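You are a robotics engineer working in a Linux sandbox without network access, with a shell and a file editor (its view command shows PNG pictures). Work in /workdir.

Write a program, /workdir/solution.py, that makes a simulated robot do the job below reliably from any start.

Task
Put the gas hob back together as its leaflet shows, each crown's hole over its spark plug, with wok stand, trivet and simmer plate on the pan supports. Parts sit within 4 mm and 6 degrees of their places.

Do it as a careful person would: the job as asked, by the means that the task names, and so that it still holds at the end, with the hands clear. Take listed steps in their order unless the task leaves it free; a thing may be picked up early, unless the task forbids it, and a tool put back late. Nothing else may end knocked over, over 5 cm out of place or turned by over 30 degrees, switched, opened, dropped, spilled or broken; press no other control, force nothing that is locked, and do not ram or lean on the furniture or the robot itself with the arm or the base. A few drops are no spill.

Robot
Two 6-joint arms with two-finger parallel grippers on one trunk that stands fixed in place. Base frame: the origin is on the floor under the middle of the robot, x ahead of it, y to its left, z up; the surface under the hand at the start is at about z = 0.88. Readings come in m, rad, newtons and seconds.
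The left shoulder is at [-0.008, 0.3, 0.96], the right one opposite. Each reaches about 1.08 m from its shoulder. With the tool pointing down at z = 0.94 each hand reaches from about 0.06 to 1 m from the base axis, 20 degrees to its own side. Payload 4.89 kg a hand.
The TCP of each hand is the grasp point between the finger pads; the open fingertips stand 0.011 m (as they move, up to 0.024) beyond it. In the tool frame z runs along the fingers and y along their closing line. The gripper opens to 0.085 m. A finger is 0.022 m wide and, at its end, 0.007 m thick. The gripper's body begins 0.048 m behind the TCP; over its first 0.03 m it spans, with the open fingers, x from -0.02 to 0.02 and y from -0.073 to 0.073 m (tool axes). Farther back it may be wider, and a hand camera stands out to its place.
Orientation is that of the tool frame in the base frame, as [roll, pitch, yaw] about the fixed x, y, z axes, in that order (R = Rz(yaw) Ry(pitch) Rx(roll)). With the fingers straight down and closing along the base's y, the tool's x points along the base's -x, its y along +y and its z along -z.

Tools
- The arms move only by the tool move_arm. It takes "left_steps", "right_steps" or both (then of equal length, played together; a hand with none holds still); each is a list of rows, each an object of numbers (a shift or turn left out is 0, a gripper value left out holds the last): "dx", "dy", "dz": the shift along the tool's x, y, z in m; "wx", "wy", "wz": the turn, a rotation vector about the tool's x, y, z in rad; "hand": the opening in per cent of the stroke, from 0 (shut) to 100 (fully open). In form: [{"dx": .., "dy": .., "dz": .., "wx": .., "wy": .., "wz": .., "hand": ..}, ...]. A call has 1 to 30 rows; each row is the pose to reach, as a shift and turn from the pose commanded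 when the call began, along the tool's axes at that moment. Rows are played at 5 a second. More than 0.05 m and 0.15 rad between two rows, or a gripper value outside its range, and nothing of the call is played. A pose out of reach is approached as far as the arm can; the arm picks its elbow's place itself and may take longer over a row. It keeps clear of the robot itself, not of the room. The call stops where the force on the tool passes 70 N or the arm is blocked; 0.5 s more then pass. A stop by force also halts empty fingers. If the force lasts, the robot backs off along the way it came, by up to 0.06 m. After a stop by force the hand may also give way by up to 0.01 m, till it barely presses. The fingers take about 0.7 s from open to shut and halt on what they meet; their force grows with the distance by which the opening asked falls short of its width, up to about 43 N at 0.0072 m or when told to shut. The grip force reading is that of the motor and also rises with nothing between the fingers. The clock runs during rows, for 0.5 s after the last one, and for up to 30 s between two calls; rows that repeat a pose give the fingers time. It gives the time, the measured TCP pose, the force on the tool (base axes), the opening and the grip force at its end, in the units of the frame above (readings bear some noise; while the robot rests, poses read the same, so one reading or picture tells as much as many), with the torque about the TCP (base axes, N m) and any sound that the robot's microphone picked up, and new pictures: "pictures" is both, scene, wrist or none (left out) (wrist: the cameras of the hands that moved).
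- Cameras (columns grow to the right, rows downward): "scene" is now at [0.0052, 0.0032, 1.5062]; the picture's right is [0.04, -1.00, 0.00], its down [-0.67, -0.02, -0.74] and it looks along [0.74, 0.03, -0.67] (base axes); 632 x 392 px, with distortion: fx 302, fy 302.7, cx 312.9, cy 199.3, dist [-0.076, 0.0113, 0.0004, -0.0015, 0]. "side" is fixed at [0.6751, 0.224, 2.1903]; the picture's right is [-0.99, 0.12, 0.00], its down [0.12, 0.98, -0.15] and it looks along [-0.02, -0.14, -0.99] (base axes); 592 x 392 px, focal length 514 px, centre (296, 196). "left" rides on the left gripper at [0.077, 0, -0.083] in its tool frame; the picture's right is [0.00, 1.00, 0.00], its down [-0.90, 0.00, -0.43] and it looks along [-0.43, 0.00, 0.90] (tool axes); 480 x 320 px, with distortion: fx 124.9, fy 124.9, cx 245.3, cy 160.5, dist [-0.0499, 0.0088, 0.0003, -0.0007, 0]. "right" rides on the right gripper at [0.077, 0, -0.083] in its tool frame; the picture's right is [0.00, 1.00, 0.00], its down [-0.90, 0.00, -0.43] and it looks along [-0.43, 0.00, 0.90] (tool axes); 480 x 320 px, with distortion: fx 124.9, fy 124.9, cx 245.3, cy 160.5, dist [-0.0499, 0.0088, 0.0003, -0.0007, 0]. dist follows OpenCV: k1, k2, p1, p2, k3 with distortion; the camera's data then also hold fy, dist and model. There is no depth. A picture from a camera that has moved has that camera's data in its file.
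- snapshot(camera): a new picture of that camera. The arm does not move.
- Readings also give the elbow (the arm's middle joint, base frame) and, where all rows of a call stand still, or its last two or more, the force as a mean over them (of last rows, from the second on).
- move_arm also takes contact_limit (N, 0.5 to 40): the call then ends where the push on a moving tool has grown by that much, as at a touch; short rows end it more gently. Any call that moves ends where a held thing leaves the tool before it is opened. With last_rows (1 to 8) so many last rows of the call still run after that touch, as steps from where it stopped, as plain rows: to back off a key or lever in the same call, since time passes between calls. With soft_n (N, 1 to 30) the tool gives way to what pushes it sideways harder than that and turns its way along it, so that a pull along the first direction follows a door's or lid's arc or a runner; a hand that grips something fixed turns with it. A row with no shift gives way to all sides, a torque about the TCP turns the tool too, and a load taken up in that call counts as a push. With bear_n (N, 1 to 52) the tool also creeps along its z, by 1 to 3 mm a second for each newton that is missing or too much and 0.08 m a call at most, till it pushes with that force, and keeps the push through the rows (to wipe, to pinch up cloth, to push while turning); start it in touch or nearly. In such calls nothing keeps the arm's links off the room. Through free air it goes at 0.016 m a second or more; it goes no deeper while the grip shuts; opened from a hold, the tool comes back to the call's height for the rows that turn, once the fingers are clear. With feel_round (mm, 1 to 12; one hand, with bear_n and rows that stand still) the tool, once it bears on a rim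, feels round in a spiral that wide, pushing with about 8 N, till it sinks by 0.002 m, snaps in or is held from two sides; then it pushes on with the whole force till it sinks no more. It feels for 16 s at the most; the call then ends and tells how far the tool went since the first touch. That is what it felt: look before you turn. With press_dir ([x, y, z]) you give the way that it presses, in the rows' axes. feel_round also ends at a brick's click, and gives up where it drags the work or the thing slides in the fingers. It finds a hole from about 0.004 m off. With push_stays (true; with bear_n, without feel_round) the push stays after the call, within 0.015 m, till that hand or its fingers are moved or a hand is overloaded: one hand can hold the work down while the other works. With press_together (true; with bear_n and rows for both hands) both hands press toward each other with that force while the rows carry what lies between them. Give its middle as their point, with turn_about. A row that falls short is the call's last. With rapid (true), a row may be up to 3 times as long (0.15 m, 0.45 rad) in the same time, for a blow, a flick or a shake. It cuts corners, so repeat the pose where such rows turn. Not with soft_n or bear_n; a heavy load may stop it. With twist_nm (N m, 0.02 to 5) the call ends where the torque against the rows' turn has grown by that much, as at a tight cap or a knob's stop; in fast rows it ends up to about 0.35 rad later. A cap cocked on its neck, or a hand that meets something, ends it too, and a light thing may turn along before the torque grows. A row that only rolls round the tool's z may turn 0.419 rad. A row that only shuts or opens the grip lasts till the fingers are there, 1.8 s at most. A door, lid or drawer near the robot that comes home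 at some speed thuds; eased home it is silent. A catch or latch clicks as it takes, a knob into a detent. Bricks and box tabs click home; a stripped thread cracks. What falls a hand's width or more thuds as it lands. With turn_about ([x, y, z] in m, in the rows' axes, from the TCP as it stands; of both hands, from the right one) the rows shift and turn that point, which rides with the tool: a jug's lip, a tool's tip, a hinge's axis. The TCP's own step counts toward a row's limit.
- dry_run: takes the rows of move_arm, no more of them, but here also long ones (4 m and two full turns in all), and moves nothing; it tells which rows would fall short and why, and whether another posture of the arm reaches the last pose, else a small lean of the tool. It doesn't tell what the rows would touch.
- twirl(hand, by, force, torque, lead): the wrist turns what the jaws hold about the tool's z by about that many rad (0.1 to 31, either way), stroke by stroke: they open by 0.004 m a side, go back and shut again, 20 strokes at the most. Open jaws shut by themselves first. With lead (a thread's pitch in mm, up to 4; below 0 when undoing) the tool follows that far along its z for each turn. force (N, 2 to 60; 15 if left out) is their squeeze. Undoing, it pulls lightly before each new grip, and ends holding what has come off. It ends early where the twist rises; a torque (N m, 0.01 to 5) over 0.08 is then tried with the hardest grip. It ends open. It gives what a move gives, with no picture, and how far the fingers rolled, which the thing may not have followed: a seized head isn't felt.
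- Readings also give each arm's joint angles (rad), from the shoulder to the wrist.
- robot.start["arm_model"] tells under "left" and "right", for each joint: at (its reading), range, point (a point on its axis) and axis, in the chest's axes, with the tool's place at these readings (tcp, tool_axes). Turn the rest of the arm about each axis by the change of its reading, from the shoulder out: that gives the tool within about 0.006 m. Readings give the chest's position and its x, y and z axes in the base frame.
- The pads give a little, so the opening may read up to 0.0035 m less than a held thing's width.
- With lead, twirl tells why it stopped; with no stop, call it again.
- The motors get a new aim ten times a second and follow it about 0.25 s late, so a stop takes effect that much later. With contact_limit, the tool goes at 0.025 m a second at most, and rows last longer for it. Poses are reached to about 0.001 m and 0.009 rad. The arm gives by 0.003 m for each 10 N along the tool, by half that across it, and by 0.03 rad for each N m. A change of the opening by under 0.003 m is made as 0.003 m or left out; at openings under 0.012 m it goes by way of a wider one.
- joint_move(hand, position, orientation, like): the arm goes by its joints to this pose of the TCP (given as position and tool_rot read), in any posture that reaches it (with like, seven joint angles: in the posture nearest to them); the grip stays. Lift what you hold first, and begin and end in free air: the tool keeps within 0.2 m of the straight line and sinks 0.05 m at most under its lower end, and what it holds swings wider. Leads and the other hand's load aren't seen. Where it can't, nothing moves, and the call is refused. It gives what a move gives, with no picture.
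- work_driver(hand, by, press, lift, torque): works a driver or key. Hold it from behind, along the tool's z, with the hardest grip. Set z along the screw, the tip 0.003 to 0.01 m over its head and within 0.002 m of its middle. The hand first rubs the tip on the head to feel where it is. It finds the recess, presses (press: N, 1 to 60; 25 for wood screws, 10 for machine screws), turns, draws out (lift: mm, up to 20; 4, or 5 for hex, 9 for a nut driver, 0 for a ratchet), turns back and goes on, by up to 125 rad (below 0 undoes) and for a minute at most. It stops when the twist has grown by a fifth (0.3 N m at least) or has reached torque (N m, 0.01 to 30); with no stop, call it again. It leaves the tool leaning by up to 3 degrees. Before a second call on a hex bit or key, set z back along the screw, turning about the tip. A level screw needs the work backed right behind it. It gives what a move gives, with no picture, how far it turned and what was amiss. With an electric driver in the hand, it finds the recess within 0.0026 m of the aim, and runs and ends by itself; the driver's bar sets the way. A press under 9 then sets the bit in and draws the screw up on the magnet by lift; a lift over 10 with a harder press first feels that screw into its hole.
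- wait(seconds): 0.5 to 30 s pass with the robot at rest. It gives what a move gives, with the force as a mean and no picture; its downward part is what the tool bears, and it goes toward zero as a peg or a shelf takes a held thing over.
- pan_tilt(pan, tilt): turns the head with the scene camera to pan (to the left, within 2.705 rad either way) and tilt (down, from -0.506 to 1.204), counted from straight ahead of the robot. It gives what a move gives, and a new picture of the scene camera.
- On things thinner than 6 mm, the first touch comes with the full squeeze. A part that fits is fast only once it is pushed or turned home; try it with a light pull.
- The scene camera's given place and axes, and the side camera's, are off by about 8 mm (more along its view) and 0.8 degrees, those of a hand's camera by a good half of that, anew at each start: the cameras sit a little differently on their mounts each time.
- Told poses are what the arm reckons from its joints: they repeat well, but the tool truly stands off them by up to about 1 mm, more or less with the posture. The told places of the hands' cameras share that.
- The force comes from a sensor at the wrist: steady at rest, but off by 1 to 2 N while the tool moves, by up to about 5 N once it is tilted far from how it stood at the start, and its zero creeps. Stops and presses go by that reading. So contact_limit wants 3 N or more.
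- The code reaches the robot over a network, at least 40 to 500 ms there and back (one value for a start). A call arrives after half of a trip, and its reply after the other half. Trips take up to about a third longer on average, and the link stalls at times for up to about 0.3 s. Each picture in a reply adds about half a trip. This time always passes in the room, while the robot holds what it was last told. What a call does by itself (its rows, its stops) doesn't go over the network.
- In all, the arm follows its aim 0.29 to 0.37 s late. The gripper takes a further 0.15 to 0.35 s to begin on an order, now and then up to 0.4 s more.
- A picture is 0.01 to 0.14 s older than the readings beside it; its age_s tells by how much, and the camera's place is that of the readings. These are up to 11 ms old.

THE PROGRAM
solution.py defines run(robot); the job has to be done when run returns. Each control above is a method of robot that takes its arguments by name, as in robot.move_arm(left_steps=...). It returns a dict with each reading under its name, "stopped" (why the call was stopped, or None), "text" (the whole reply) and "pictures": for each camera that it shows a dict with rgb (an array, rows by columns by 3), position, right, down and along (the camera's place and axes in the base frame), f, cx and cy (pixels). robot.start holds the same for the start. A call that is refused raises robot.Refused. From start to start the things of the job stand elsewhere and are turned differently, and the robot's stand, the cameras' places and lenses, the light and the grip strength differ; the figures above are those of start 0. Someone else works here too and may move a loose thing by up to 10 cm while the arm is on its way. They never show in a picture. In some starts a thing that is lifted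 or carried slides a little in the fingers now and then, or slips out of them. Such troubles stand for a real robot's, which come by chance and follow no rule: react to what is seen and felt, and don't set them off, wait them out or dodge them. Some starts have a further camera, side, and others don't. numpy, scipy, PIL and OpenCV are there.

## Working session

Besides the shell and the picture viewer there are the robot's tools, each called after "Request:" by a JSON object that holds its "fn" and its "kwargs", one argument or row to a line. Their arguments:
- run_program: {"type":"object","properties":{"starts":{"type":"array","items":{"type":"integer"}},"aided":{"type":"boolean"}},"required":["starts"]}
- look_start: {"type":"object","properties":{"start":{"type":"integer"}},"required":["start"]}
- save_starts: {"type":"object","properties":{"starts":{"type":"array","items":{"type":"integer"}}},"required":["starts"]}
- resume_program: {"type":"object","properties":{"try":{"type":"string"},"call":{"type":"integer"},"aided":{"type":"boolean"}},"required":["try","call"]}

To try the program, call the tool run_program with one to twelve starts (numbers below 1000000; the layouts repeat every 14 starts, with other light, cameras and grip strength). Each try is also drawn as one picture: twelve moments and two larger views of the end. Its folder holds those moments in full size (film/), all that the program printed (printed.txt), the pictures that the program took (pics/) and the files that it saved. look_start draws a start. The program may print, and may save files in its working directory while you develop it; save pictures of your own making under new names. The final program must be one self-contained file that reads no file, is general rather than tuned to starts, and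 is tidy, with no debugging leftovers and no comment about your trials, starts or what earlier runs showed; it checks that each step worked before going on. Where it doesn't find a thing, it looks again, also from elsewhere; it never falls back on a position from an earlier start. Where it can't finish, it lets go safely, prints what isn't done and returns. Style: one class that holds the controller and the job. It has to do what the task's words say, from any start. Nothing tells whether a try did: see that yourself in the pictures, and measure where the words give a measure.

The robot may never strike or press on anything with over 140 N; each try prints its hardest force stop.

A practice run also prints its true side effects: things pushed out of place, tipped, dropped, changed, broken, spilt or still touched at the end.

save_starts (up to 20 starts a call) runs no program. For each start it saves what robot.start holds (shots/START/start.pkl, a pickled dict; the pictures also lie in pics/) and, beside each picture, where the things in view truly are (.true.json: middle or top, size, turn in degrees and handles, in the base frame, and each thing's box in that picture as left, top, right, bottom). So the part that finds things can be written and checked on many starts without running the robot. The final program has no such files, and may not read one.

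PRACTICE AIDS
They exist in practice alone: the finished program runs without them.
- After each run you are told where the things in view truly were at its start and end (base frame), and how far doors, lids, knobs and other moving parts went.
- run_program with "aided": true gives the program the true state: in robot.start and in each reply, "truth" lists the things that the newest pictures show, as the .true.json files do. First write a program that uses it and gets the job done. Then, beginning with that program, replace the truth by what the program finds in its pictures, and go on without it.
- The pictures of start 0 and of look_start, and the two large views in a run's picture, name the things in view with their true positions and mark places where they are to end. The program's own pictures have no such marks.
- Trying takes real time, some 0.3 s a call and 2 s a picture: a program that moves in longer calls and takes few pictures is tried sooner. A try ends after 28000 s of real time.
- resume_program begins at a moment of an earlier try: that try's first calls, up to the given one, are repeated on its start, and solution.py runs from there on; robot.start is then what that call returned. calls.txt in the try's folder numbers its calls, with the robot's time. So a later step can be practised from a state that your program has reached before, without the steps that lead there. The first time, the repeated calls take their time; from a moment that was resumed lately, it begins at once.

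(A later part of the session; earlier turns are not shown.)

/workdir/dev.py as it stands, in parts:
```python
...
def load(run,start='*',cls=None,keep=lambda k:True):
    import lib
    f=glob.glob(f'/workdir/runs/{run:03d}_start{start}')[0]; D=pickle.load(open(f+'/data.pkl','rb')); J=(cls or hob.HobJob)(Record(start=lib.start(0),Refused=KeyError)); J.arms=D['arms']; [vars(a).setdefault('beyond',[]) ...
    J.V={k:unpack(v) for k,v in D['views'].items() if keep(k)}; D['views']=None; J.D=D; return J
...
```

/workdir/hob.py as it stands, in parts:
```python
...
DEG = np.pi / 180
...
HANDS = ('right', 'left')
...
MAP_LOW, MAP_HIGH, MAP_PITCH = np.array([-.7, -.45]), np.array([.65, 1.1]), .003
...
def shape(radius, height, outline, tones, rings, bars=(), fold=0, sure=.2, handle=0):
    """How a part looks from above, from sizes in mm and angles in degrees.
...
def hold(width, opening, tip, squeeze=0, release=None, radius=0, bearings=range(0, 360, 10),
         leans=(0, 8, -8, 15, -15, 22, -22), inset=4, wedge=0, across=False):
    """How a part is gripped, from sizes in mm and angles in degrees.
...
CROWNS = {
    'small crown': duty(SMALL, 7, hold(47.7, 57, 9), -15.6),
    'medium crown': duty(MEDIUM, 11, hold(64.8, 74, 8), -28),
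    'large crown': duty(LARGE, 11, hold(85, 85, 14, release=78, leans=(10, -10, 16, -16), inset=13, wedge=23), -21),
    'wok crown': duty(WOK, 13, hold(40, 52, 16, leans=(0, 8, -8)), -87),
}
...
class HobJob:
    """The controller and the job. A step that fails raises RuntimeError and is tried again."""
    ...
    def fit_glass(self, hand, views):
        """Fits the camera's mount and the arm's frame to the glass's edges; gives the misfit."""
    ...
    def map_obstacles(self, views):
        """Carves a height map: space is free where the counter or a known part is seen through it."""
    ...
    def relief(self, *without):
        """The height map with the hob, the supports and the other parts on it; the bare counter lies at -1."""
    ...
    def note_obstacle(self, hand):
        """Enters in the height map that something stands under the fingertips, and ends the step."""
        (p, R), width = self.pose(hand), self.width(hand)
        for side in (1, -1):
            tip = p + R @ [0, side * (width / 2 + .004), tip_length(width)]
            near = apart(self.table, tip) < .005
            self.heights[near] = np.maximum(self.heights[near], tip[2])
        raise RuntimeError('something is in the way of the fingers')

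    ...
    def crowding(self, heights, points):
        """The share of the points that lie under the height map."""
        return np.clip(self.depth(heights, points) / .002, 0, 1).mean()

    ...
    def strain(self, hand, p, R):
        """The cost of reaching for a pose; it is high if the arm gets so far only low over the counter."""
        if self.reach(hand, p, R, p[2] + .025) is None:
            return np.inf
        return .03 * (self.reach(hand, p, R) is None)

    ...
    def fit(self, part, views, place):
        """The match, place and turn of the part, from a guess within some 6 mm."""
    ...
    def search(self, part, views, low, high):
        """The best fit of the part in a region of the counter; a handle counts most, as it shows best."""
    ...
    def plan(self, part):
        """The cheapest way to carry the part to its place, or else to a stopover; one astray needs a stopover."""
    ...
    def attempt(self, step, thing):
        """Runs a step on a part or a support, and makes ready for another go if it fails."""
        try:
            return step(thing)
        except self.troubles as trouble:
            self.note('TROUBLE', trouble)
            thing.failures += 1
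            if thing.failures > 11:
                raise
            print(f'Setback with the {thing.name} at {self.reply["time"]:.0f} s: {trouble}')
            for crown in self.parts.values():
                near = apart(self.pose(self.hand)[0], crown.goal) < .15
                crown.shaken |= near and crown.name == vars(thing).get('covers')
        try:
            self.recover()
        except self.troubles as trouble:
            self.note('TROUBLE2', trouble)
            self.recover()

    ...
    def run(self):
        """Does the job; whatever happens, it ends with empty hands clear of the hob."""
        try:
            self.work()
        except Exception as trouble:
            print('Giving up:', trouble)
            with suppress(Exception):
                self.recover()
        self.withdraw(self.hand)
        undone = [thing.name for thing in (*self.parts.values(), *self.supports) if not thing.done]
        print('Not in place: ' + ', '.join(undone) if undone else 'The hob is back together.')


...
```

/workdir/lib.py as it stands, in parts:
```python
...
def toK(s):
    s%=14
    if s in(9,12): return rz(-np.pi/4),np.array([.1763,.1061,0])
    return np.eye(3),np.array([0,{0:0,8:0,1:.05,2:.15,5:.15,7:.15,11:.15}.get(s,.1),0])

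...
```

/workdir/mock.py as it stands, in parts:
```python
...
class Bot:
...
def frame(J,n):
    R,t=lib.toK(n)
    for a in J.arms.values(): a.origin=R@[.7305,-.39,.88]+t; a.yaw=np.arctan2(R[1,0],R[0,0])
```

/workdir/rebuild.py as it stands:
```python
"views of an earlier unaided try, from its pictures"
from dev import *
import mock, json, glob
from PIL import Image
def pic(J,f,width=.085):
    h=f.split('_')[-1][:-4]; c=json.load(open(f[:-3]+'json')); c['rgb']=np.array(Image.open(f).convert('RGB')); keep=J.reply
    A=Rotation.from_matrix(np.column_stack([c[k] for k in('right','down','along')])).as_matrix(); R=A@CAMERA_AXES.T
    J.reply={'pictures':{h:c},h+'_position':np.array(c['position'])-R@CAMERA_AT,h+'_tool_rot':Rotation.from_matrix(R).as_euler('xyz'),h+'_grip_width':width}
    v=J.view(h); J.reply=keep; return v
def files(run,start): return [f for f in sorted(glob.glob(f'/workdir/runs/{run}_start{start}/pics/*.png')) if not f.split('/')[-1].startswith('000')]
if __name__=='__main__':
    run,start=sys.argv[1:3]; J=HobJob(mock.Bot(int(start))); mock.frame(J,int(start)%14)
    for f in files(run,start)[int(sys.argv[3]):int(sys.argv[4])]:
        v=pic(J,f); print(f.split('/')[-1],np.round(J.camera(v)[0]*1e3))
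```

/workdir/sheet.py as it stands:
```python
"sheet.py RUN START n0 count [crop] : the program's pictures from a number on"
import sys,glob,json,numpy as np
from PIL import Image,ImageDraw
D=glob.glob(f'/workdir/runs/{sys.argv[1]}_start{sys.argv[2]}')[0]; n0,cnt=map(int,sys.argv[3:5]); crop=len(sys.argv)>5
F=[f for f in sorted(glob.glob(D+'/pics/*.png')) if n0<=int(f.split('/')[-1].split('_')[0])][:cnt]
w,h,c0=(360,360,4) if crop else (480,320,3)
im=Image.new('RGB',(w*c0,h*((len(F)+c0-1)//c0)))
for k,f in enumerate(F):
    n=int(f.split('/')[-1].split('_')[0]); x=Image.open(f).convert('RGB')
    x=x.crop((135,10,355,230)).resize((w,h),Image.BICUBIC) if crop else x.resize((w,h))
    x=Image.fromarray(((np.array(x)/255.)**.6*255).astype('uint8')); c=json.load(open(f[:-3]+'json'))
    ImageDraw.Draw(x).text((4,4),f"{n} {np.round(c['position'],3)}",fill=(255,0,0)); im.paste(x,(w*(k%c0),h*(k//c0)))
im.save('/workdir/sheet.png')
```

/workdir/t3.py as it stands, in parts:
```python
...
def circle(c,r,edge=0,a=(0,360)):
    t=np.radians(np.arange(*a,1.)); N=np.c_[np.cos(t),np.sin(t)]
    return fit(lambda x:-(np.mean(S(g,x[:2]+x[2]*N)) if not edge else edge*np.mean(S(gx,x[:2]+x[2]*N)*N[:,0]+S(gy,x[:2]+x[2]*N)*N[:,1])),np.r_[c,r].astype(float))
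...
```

```bash
cd /workdir && cat > t95.py <<'EOF'
from rebuild import *
def state():
    J=HobJob(mock.Bot(1059)); mock.frame(J,9); F=files('069',1059); V=[pic(J,f) for f in F[:13]]
    J.fit_glass('right',V[:7]); J.hand='right'
    for a in J.arms.values(): a.calibrated=True
    for P in J.parts.values(): P.place,P.angle=J.search(P,V[7:],(-.45,.3),(.28,.8))[1:]
    J.map_obstacles(V)
    return J,V,F
if __name__=='__main__':
    J,V,F=state(); P=J.parts['medium crown']; print({k:np.round(p.place*1e3) for k,p in J.parts.items()})
    v=pic(J,F[13]); s,P.place,P.angle=J.fit(P,[v],P.place); print(s,P.place,P.angle/DEG)
    w=J.plan(P); print(w.cost,w.hand,w.offset,w.axes[:,2],w.axes[:,1])
    v2=pic(J,F[14],.074); print('hover fit',J.fit(P,[v2],P.place), J.search(P,[v2],P.place[:2]-.12,P.place[:2]+.12))
    for k in CROWNS:
        if k!='medium crown': Q=J.parts[k]; Q.place,Q.done=Q.goal,True
    v3=pic(J,F[-1]); s,P.place,P.angle=J.search(P,[v3],P.place[:2]-.12,P.place[:2]+.12); print(s,P.place,P.angle/DEG)
    H=J.relief(P.name)
    img=cv2.applyColorMap(np.clip(H/.2*255,0,255).astype('uint8'),cv2.COLORMAP_TURBO); c=((P.place[:2]-MAP_LOW)/MAP_PITCH).astype(int)
    cv2.circle(img,(int(c[1]),int(c[0])),int(P.radius/MAP_PITCH),(255,255,255),1); img=img[::-1,::-1]
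    img=cv2.resize(img,None,fx=960/img.shape[0],fy=960/img.shape[0],interpolation=cv2.INTER_NEAREST)
    side=np.vstack([x.rgb[...,::-1] for x in (v,v2,v3)]).astype('uint8')
    cv2.imwrite('sheet.png',np.hstack([img,side]))
    cloud=J.cloud(P.hold.opening,300)
    C=[(J.crowding(H,P.place+p+cloud@R.T),k) for k,(c,p,R) in enumerate(P.hold.poses)]
    for c,k in sorted(C)[:40]: _,p,R=P.hold.poses[k]; print(round(c,3),k,np.round(R[:,2],2),[J.strain(h,P.place+p,R) for h in HANDS])
    print(J.plan(P).cost)
EOF
python t95.py
```

```text
{'wok ring': array([-115.,  362.,    0.]), 'large cap': array([  7., 377.,   0.]), 'medium cap': array([ 79., 328.,   0.]), 'small cap': array([108., 389.,   0.]), 'wok cap': array([-176.,  667.,    0.]), 'small crown': array([-160.,  500.,    0.]), 'medium crown': array([191., 488.,   0.]), 'large crown': array([ 70., 484.,   0.]), 'wok crown': array([-62., 672.,   0.]), 'trivet': array([-267.,  410.,    0.]), 'simmer plate': array([-359.,  487.,    0.]), 'wok stand': array([-363.,  652.,    0.])}
0.4012554369852124 [0.1905 0.4882 0.    ] 92.07295779513082
0.00020956684561332237 right [0.     0.     0.0256] [ 0.  0. -1.] [0.9267 0.3758 0.    ]
hover fit (np.float64(0.3128187037344558), array([0.1907, 0.4872, 0.    ]), np.float64(1.6131562043547265)) (np.float64(0.3128187037344558), array([0.1907, 0.4872, 0.    ]), np.float64(1.6131562043547265))
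0.39836336842068987 [0.2443 0.4662 0.    ] 89.07295779513083
0.222 166 [ 0.29 -0.24 -0.93] [0.0, inf]
0.237 173 [ 0.32 -0.19 -0.93] [0.0, inf]
0.239 159 [ 0.24 -0.29 -0.93] [0.0, inf]
0.246 180 [ 0.35 -0.13 -0.93] [0.0, inf]
0.258 152 [ 0.19 -0.32 -0.93] [0.03, inf]
0.263 197 [ 0.14  0.02 -0.99] [0.0, inf]
0.265 206 [ 0.24  0.09 -0.97] [0.0, inf]
0.265 204 [ 0.13  0.05 -0.99] [0.0, inf]
0.271 187 [ 0.37 -0.07 -0.93] [0.0, inf]
0.275 199 [ 0.25  0.04 -0.97] [0.0, inf]
0.278 145 [ 0.13 -0.35 -0.93] [inf, inf]
0.278 208 [ 0.35  0.13 -0.93] [0.0, inf]
0.28 203 [ 0.  0. -1.] [0.0, inf]
0.282 178 [ 0.24 -0.09 -0.97] [0.0, inf]
0.285 201 [ 0.37  0.07 -0.93] [0.0, inf]
0.286 185 [ 0.25 -0.04 -0.97] [0.0, inf]
0.29 194 [ 0.37 -0.   -0.93] [0.0, inf]
0.291 192 [ 0.26 -0.   -0.97] [0.0, inf]
0.295 150 [ 0.13 -0.22 -0.97] [0.03, inf]
0.295 190 [ 0.14 -0.   -0.99] [0.0, inf]
0.295 196 [ 0.  0. -1.] [0.0, inf]
0.296 210 [ 0.  0. -1.] [0.0, inf]
0.297 143 [ 0.09 -0.24 -0.97] [0.03, inf]
0.299 138 [ 0.07 -0.37 -0.93] [inf, inf]
0.3 171 [ 0.22 -0.13 -0.97] [0.0, inf]
0.301 211 [ 0.12  0.07 -0.99] [0.0, inf]
0.305 183 [ 0.14 -0.02 -0.99] [0.0, inf]
0.308 213 [ 0.22  0.13 -0.97] [0.0, inf]
0.309 136 [ 0.04 -0.25 -0.97] [inf, inf]
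0.314 215 [ 0.32  0.19 -0.93] [0.0, inf]
0.318 157 [ 0.17 -0.2  -0.97] [0.0, inf]
0.318 41 [ 0.29 -0.24 -0.93] [0.0, inf]
0.319 164 [ 0.2  -0.17 -0.97] [0.0, inf]
0.319 212 [-0.12 -0.07 -0.99] [inf, inf]
0.32 189 [ 0.  0. -1.] [0.0, inf]
0.322 134 [ 0.02 -0.14 -0.99] [0.03, inf]
0.322 141 [ 0.05 -0.13 -0.99] [0.03, inf]
0.324 205 [-0.13 -0.05 -0.99] [inf, inf]
0.333 182 [ 0.  0. -1.] [0.0, inf]
0.333 34 [ 0.24 -0.29 -0.93] [0.0, inf]
0.03
```

View /workdir/sheet.png

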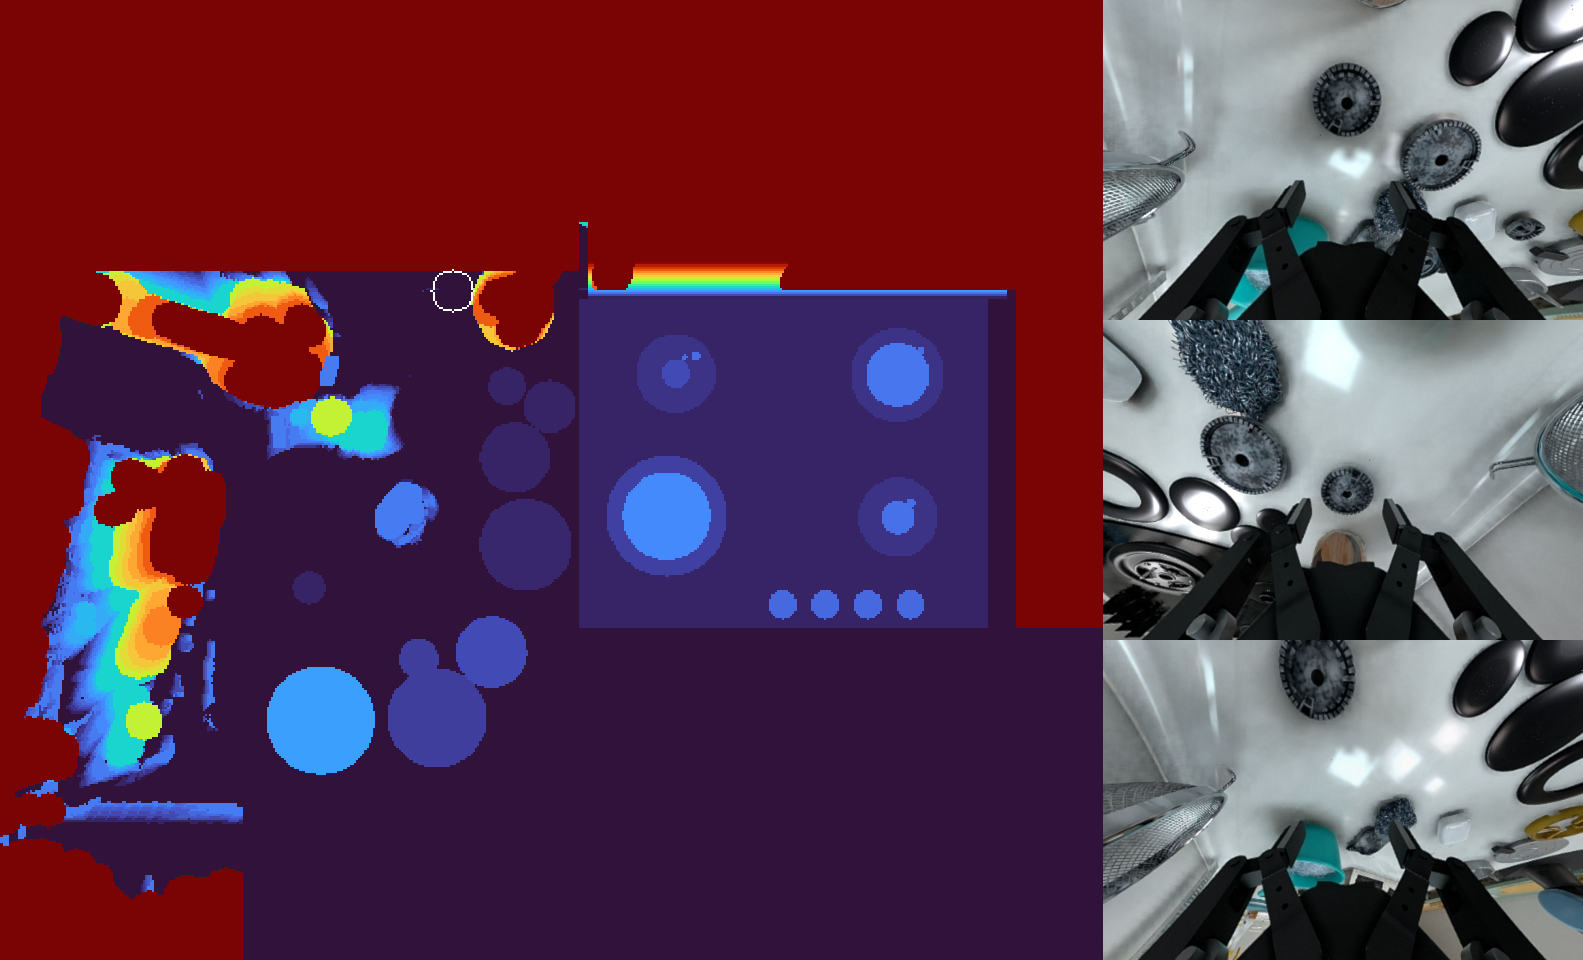

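```bash
cd /workdir && python - <<'EOF'
import json,glob
from dev import *
import lib
t=json.load(open(glob.glob('shots/0/pics/*scene.true.json')[0] if glob.glob('shots/0/pics/*scene.true.json') else glob.glob('shots/0/*scene.true.json')[0]))
t=t if isinstance(t,list) else t.get('things',t)
R,T=lib.toK(0)
for x in t:
    if isinstance(x,dict) and 'centre' in x:
        print(x['name'],np.round((R.T@(np.array(x['centre'])-T)-[.7305,-.39,.88])*1e3),x.get('size'),x.get('yaw'))
EOF
```

```text
medium burner crown [178. 562.   9.] [0.065, 0.065, 0.018] 86.0
medium burner cap [ 79. 328.   2.] [0.074, 0.074, 0.005] -90.0
wok burner crown [-66. 645.  11.] [0.124, 0.124, 0.022] -98.0
wok centre cap [-118.  450.    2.] [0.046, 0.046, 0.005] -90.0
wok burner ring [-116.  362.    3.] [0.13, 0.13, 0.006] -90.0
large burner crown [ 64. 484.   9.] [0.089, 0.089, 0.018] -153.0
large burner cap [  7. 377.   2.] [0.099, 0.099, 0.005] -90.0
small burner crown [-194.  538.   10.] [0.047, 0.047, 0.02] -10.0
small burner cap [108. 388.   2.] [0.054, 0.054, 0.005] -90.0
left pan support [300. 110. 197.] [0.277, 0.402, 0.046] -89.0
right pan support [ 300. -170.  198.] [0.277, 0.402, 0.046] -90.0
wok stand [-330.  642.   21.] [0.153, 0.153, 0.042] -77.0
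brass trivet [-276.  405.    8.] [0.101, 0.101, 0.016] -93.0
simmer plate [-367.  493.   10.] [0.158, 0.158, 0.02] 133.0
```

```bash
cd /workdir && python rebuild.py 069 1047 0 400 | awk '{printf "%s | ", $0} NR%3==0{print ""}' | cut -c1-140; echo; awk '$2>=500 && $2<=830 {printf "%s:%s ", $1,$2}' runs/069_start1047/calls.txt
```

```text
009_left.png [-192.  279.  171.] | 011_left.png [-143.  298.  261.] | 012_left.png [-222.  239.  171.] | 
014_left.png [-223.  258.  171.] | 015_left.png [-192.  218.  241.] | 017_left.png [-152.  260.  171.] | 
018_left.png [-122.  269.  220.] | 021_left.png [-130.  420.  401.] | 023_left.png [-330.  420.  401.] | 
024_left.png [-331.  652.  400.] | 026_left.png [-100.  680.  400.] | 029_left.png [130. 621. 400.] | 
030_left.png [149. 421. 400.] | 032_left.png [-69. 656. 159.] | 036_left.png [-30. 588. 147.] | 
050_left.png [-79. 258. 183.] | 051_left.png [-148.  218.  185.] | 052_left.png [-49. 206. 183.] | 
054_left.png [-10. 297. 184.] | 057_left.png [-72. 359. 144.] | 081_right.png [-142.  298.  261.] | 
082_right.png [-221.  239.  172.] | 083_right.png [-222.  258.  170.] | 085_right.png [-70. 149. 301.] | 
086_right.png [-193.  219.  242.] | 087_right.png [-150.  258.  171.] | 088_right.png [-121.  269.  221.] | 
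091_right.png [-197.  523.  136.] | 093_right.png [-186.  448.  144.] | 106_right.png [ -76. -163.  142.] | 
110_left.png [180. 493. 136.] | 114_left.png [121. 575. 106.] | 129_right.png [127. 149. 146.] | 
133_left.png [ 64. 484. 137.] | 136_left.png [ 22. 568. 117.] | 161_left.png [ 18. 565. 106.] | 
174_right.png [-203.  494.  137.] | 177_right.png [-232.  542.  144.] | 201_right.png [-237.  541.  132.] | 
214_right.png [ 126. -163.  148.] | 218_left.png [-71. 661. 158.] | 221_left.png [  5. 648. 146.] | 
232_left.png [-122.  640.  183.] | 234_left.png [-141.  562.  184.] | 235_left.png [-62. 624. 184.] | 
238_left.png [-122.  637.  157.] | 242_left.png [-121.  638.  158.] | 246_left.png [-60. 684. 147.] | 
252_left.png [-122.  638.  158.] | 256_left.png [-117.  716.  146.] | 263_left.png [-122.  638.  158.] | 
264_left.png [-177.  692.  146.] | 271_left.png [-120.  639.  158.] | 272_left.png [-206.  642.  137.] | 
278_left.png [-121.  639.  158.] | 279_left.png [-169.  569.  136.] | 292_left.png [-76. 165. 171.] | 
293_left.png [-145.  371.  147.] | 294_left.png [-95. 294. 131.] | 308_left.png [-76. 164. 180.] | 
310_left.png [-190.  601.  136.] | 314_left.png [-189.  524.  128.] | 324_left.png [-98. 182. 168.] | 
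325_left.png [-178.  181.  170.] | 326_left.png [-99. 121. 169.] | 327_left.png [-18. 181. 169.] | 
330_left.png [-11. 176. 159.] | 338_left.png [-94. 177. 169.] | 339_left.png [-93.  96. 171.] | 
340_left.png [-33. 177. 170.] | 341_left.png [-93. 256. 169.] | 342_left.png [-145.  192.  178.] | 
351_left.png [-93. 173. 169.] | 352_left.png [-73. 251. 170.] | 353_left.png [-152.  189.  171.] | 
354_left.png [-115.   96.  170.] | 355_left.png [-93. 409. 351.] | 356_left.png [-291.  409.  351.] | 
357_left.png [-293.  640.  350.] | 358_left.png [-62. 670. 350.] | 359_left.png [169. 611. 351.] | 
360_left.png [-191.  186.  168.] | 362_left.png [-210.  108.  169.] | 363_left.png [-131.  171.  169.] | 
364_left.png [-169.  263.  169.] | 365_left.png [-108.   74.  170.] | 366_left.png [-128.   -4.  170.] | 
367_left.png [-48.  59. 171.] | 368_left.png [-86. 152. 170.] | 369_left.png [  6. 158. 168.] | 
370_left.png [-14.  81. 169.] | 371_left.png [ 64. 142. 169.] | 372_left.png [-79. 272. 169.] | 
373_left.png [-78. 191. 170.] | 374_left.png [-18. 273. 170.] | 375_left.png [-78. 352. 171.] | 
378_right.png [-66. 145. 169.] | 379_right.png [-142.  167.  174.] | 380_right.png [-80.  90. 174.] | 
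381_right.png [ 12. 127. 173.] | 382_right.png [-91. 406. 352.] | 383_right.png [-290.  406.  351.] | 
384_right.png [-290.  638.  351.] | 385_right.png [-166.  159.  169.] | 386_right.png [-97. 117. 173.] | 
387_right.png [-137.  211.  174.] | 388_right.png [-237.  197.  174.] | 389_right.png [-80.  45. 169.] | 
391_right.png [-26. -13. 175.] | 392_right.png [-40.  87. 174.] | 393_right.png [-138.   99.  174.] | 
394_right.png [ 32. 132. 169.] | 395_right.png [ 87.  74. 174.] | 396_right.png [ 73. 173. 174.] | 
397_right.png [-27. 187. 173.] | 398_right.png [-52. 243. 171.] | 399_right.png [  2. 186. 175.] | 
400_right.png [-12. 285. 176.] | 401_right.png [-110.  299.  176.] | 402_right.png [ -1. 358. 118.] | 
411_right.png [-17. 263. 170.] | 412_right.png [ 59. 240. 175.] | 413_right.png [ -3. 320. 174.] | 
414_right.png [-95. 282. 174.] | 415_right.png [-134.  457.  352.] | 416_right.png [-335.  456.  351.] | 
417_right.png [-333.  688.  351.] | 418_right.png [-83. 186. 171.] | 419_right.png [-27. 129. 176.] | 
420_right.png [-43. 227. 177.] | 421_right.png [-140.  241.  176.] | 422_right.png [-150.  181.  175.] | 
431_right.png [-92. 169. 170.] | 432_right.png [-69. 246. 174.] | 433_right.png [-148.  183.  174.] | 
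434_right.png [-109.   91.  175.] | 435_right.png [-163.  397.  350.] | 436_right.png [-362.  396.  351.] | 
437_right.png [-363.  625.  354.] | 438_right.png [119. 324. 215.] | 439_right.png [-63.  73. 171.] | 
440_right.png [-24.   4. 174.] | 441_right.png [-14. 102. 176.] | 442_right.png [-106.  142.  175.] | 
443_right.png [  5. 198. 169.] | 445_right.png [ 43. 127. 175.] | 446_right.png [ 55. 228. 174.] | 
448_left.png [ 59. 269. 169.] | 449_left.png [ 59. 330. 170.] | 450_left.png [-21. 270. 169.] | 
453_left.png [ 94. 332. 169.] | 456_left.png [ 94. 393. 169.] | 459_left.png [ 14. 334. 169.] | 
463_left.png [111. 388. 168.] | 466_left.png [ 34. 410. 170.] | 467_left.png [-21. 417.  71.] | 
477_left.png [100. 391. 169.] | 480_left.png [ 23. 410. 170.] | 482_right.png [ 73. 389. 189.] | 
483_right.png [ 91. 311. 194.] | 486_left.png [ 31. 385. 169.] | 487_left.png [ 16. 444. 169.] | 
488_left.png [-47. 366. 170.] | 490_left.png [ 47. 321. 165.] | 498_left.png [ 63. 321. 169.] | 
499_left.png [103. 253. 170.] | 501_left.png [115. 352. 170.] | 503_left.png [ 23. 391. 171.] | 
505_left.png [109. 384. 136.] | 510_left.png [109. 385. 168.] | 514_left.png [150. 316. 170.] | 
516_left.png [ 71. 455. 169.] | 517_left.png [-115.  458.  351.] | 518_left.png [-314.  458.  351.] | 
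519_left.png [-313.  688.  351.] | 520_left.png [-84. 717. 351.] | 521_left.png [146. 657. 351.] | 
522_left.png [166. 458. 351.] | 524_left.png [ 26. 692. 136.] | 526_left.png [ 24. 330. 169.] | 
527_left.png [ 45. 253. 170.] | 528_left.png [ 84. 346. 169.] | 529_left.png [  5. 408. 169.] | 
531_left.png [163. 301. 170.] | 534_left.png [123. 372. 170.] | 538_left.png [179. 265. 189.] | 
539_left.png [-172.  421.  350.] | 540_left.png [-370.  421.  351.] | 541_left.png [-371.  650.  351.] | 
542_left.png [-140.  681.  352.] | 543_left.png [ 90. 621. 350.] | 544_left.png [109. 420. 351.] | 
545_left.png [149. 336. 177.] | 547_left.png [139. 345. 208.] | 548_left.png [101. 416. 210.] | 
549_left.png [108. 265. 169.] | 551_left.png [166. 281. 170.] | 553_left.png [ 89. 342. 169.] | 
556_right.png [ 84. 307. 170.] | 557_right.png [ 42. 238. 174.] | 

178:500.6 179:502.0 180:504.8 181:511.6 182:513.3 183:514.5 184:516.1 185:518.0 186:519.9 187:522.2 188:524.0 189:525.5 190:528.0 191:530.8 192:532.1 193:534.2 194:535.9 195:538.4 196:543.0 197:544.3 198:545.8 199:550.1 200:551.2 201:552.8 202:555.9 203:561.0 204:565.9 205:567.5 206:568.7 207:570.2 208:571.4 209:572.9 210:575.5 211:579.7 212:582.6 213:585.1 214:586.6 215:587.9 216:589.4 217:590.5 218:591.9 219:594.4 220:598.2 221:599.9 222:604.4 223:605.7 224:607.1 225:608.3 226:609.8 227:612.3 228:616.2 229:620.5 230:621.8 231:623.3 232:624.6 233:626.0 234:628.5 235:632.6 236:637.1 237:638.3 238:639.9 239:641.9 240:643.8 241:646.2 242:650.9 243:655.4 244:656.6 245:659.7 246:661.6 247:663.9 248:666.3 249:674.7 250:679.0 251:680.3 252:682.5 253:683.7 254:685.6 255:687.5 256:692.5 257:693.7 258:696.8 259:698.5 260:699.8 261:701.3 262:703.7 263:706.3 264:714.5 265:715.9 266:718.4 267:719.9 268:721.2 269:722.4 270:724.5 271:725.6 272:727.8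 273:729.7 274:734.6 275:738.5 276:739.6 277:742.1 278:744.7 279:747.0 280:749.5 281:752.1 282:760.1 283:764.7 284:765.9 285:768.0 286:769.1 287:771.2 288:772.4 289:773.7 290:776.3 291:778.5 292:780.9 293:783.5 294:786.1 295:794.9 296:796.1 297:798.2 298:799.3 299:801.2 300:803.2 301:804.7 302:807.2 303:809.5 304:811.8 305:814.4 306:816.8 307:822.4 308:825.4 309:828.6 
```

```bash
cd /workdir && python sheet.py 069 1047 308 12 crop
```

```text
(no output)
```

View /workdir/sheet.png

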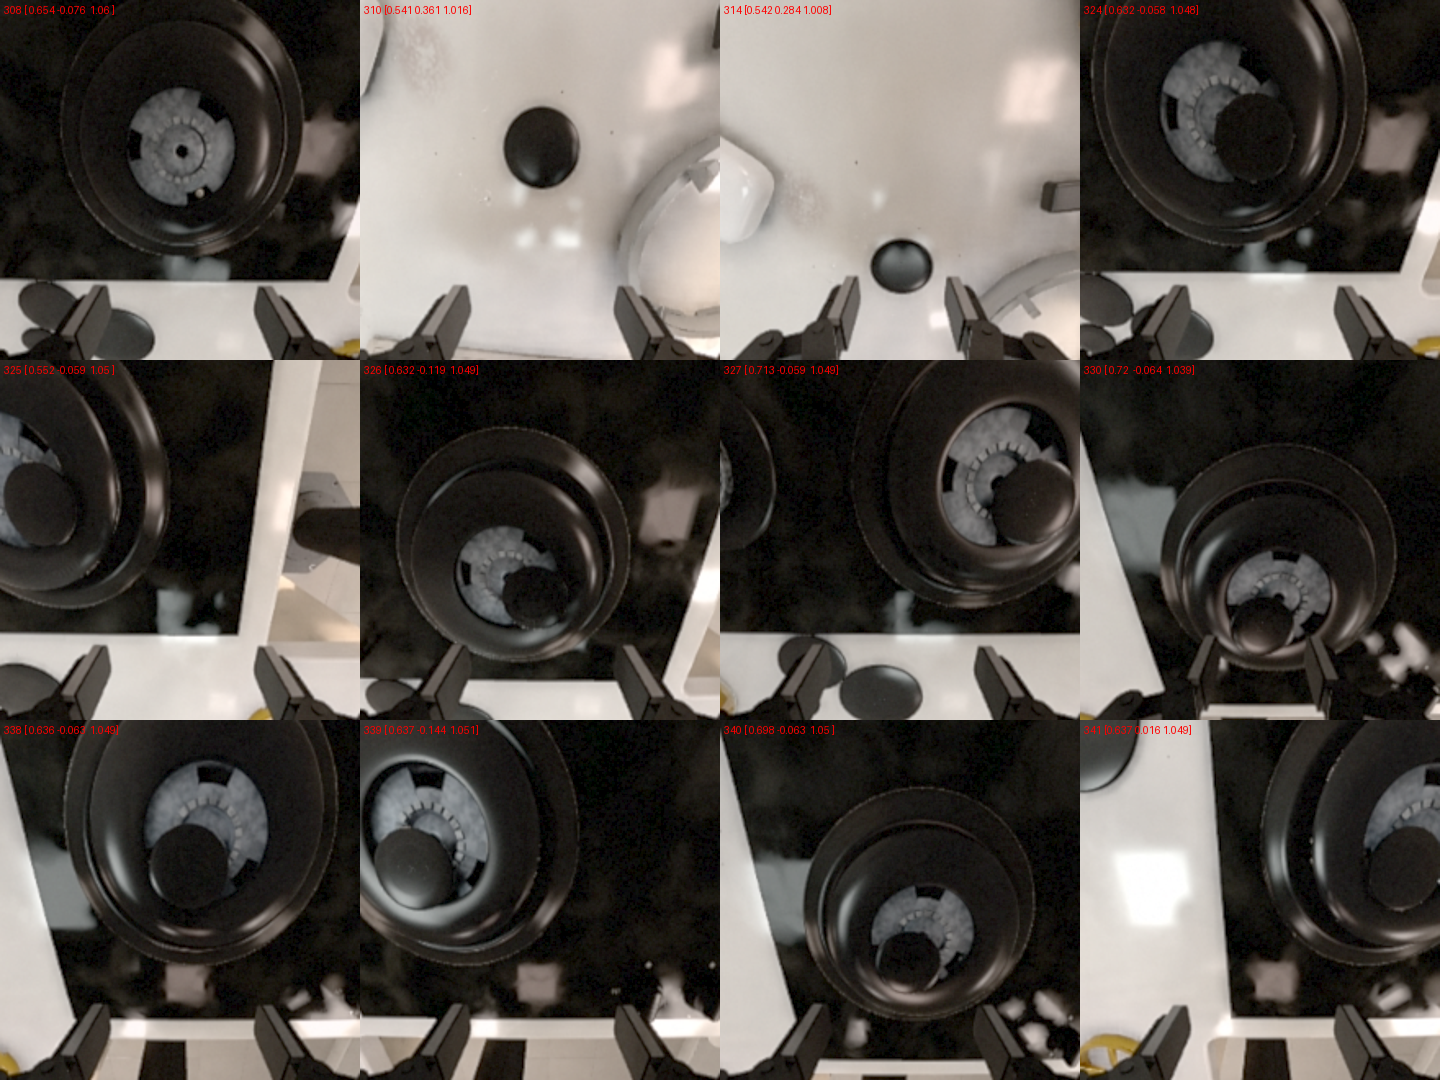

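```bash
cd /workdir && for r in 057 064 069; do for d in runs/${r}_start*; do n=$(basename $d); echo "$n L$(( ${n#*start} % 14 )): $(sed -e 's/Setback with the //' -e 's/ at \([0-9]*\) s: /@\1:/' -e 's/the .* is not in the fingers/DROP/' -e 's/something is in the way of the fingers/WAY/' -e 's/no arm can get at.*/NOARM/' -e 's/The hob is back together./OK/' $d/printed.txt | cut -c1-70 | tr '\n' ';' | cut -c1-420)"; done; done; python sheet.py 069 1047 221 16 crop
```

```text
057_start1023 L1: simmer plate@1030:DROP;OK;
057_start1024 L2: simmer plate@1224:stopped in row 17 (left hand): the arm was blocked (;OK;
057_start1025 L3: wok cap@496:DROP;wok cap@652:DROP;simmer plate@1151:DROP;simmer plate@1257:WAY;simmer plate@1284:WAY;simmer plate@1308:WAY;simmer plate@1335:WAY;simmer plate@1359:WAY;simmer plate@1386:WAY;simmer plate@1405:WAY;simmer plate@1429:WAY;simmer plate@1450:WAY;simmer plate@1481:DROP;Giving up: WAY;Not in place: simmer plate;
057_start1026 L4: simmer plate@1079:NOARM;OK;
057_start1027 L5: OK;
057_start1030 L8: OK;
057_start1031 L9: OK;
057_start1033 L11: large crown@403:DROP;OK;
057_start1034 L12: small cap@378:DROP;simmer plate@1014:NOARM;OK;
057_start1035 L13: medium cap@534:DROP;medium cap@638:DROP;medium cap@695:WAY;medium cap@718:DROP;medium cap@767:WAY;large cap@842:the large cap is not at the edge of the glass;OK;
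064_start1029 L7: simmer plate@1079:DROP;OK;
064_start1032 L10: wok crown@99:DROP;large cap@856:the large cap does not sit right;simmer plate@1240:DROP;OK;
064_start1036 L0: large crown@224:the large crown does not sit right;large crown@256:DROP;wok cap@557:the wok cap does not sit right;wok cap@577:WAY;wok cap@599:WAY;wok cap@675:DROP;wok cap@703:DROP;wok cap@807:DROP;wok cap@908:DROP;wok cap@1010:DROP;wok cap@1120:DROP;wok cap@1217:WAY;wok cap@1313:DROP;Giving up: DROP;Not in place: large cap, small cap, wok cap, trivet, simmer plate, wok;
064_start1037 L1: wok stand@1184:the wok stand has been moved;OK;
064_start1038 L2: OK;
064_start1039 L3: OK;
064_start1041 L5: OK;
064_start1045 L9: wok crown@156:DROP;wok cap@499:NOARM;wok cap@504:NOARM;wok cap@510:NOARM;wok cap@514:NOARM;wok cap@519:NOARM;wok cap@523:NOARM;wok cap@527:NOARM;wok cap@531:NOARM;wok cap@535:NOARM;wok cap@540:NOARM;wok cap@544:NOARM;Giving up: NOARM;Not in place: large cap, wok cap, trivet, simmer plate, wok stand, lef;
064_start1048 L12: small cap@378:the small cap has been moved;OK;
064_start1049 L13: medium crown@331:the medium crown does not sit right;large crown@463:DROP;OK;
069_start1028 L6: medium cap@614:DROP;OK;
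069_start1040 L4: OK;
069_start1044 L8: wok ring@493:DROP;wok cap@650:DROP;wok cap@700:DROP;wok cap@746:no way leads the right arm there;OK;
069_start1047 L11: wok crown@111:DROP;wok crown@524:DROP;wok crown@571:WAY;wok crown@590:WAY;wok crown@608:WAY;wok crown@625:WAY;wok cap@738:DROP;wok cap@772:DROP;wok cap@803:DROP;wok cap@997:DROP;wok cap@1058:DROP;wok cap@1137:NOARM;wok cap@1156:NOARM;wok cap@1187:DROP;wok cap@1262:DROP;wok cap@1286:no way leads the left arm there;wok cap@1364:NOARM;Giving up: NOARM;Not in place: large cap, medium cap, small cap, wok cap, trivet, simm
069_start1050 L0: OK;
069_start1051 L1: large cap@600:DROP;OK;
069_start1053 L3: simmer plate@1062:DROP;OK;
069_start1055 L5: OK;
069_start1059 L9: medium crown@116:WAY;medium crown@302:NOARM;medium crown@306:NOARM;medium crown@311:NOARM;medium crown@315:NOARM;medium crown@319:NOARM;medium crown@322:NOARM;medium crown@327:NOARM;medium crown@331:NOARM;medium crown@335:NOARM;medium crown@339:NOARM;Giving up: NOARM;Not in place: wok ring, large cap, medium cap, small cap, wok cap, med;
069_start1062 L12: small crown@103:the small crown has been moved;OK;
```

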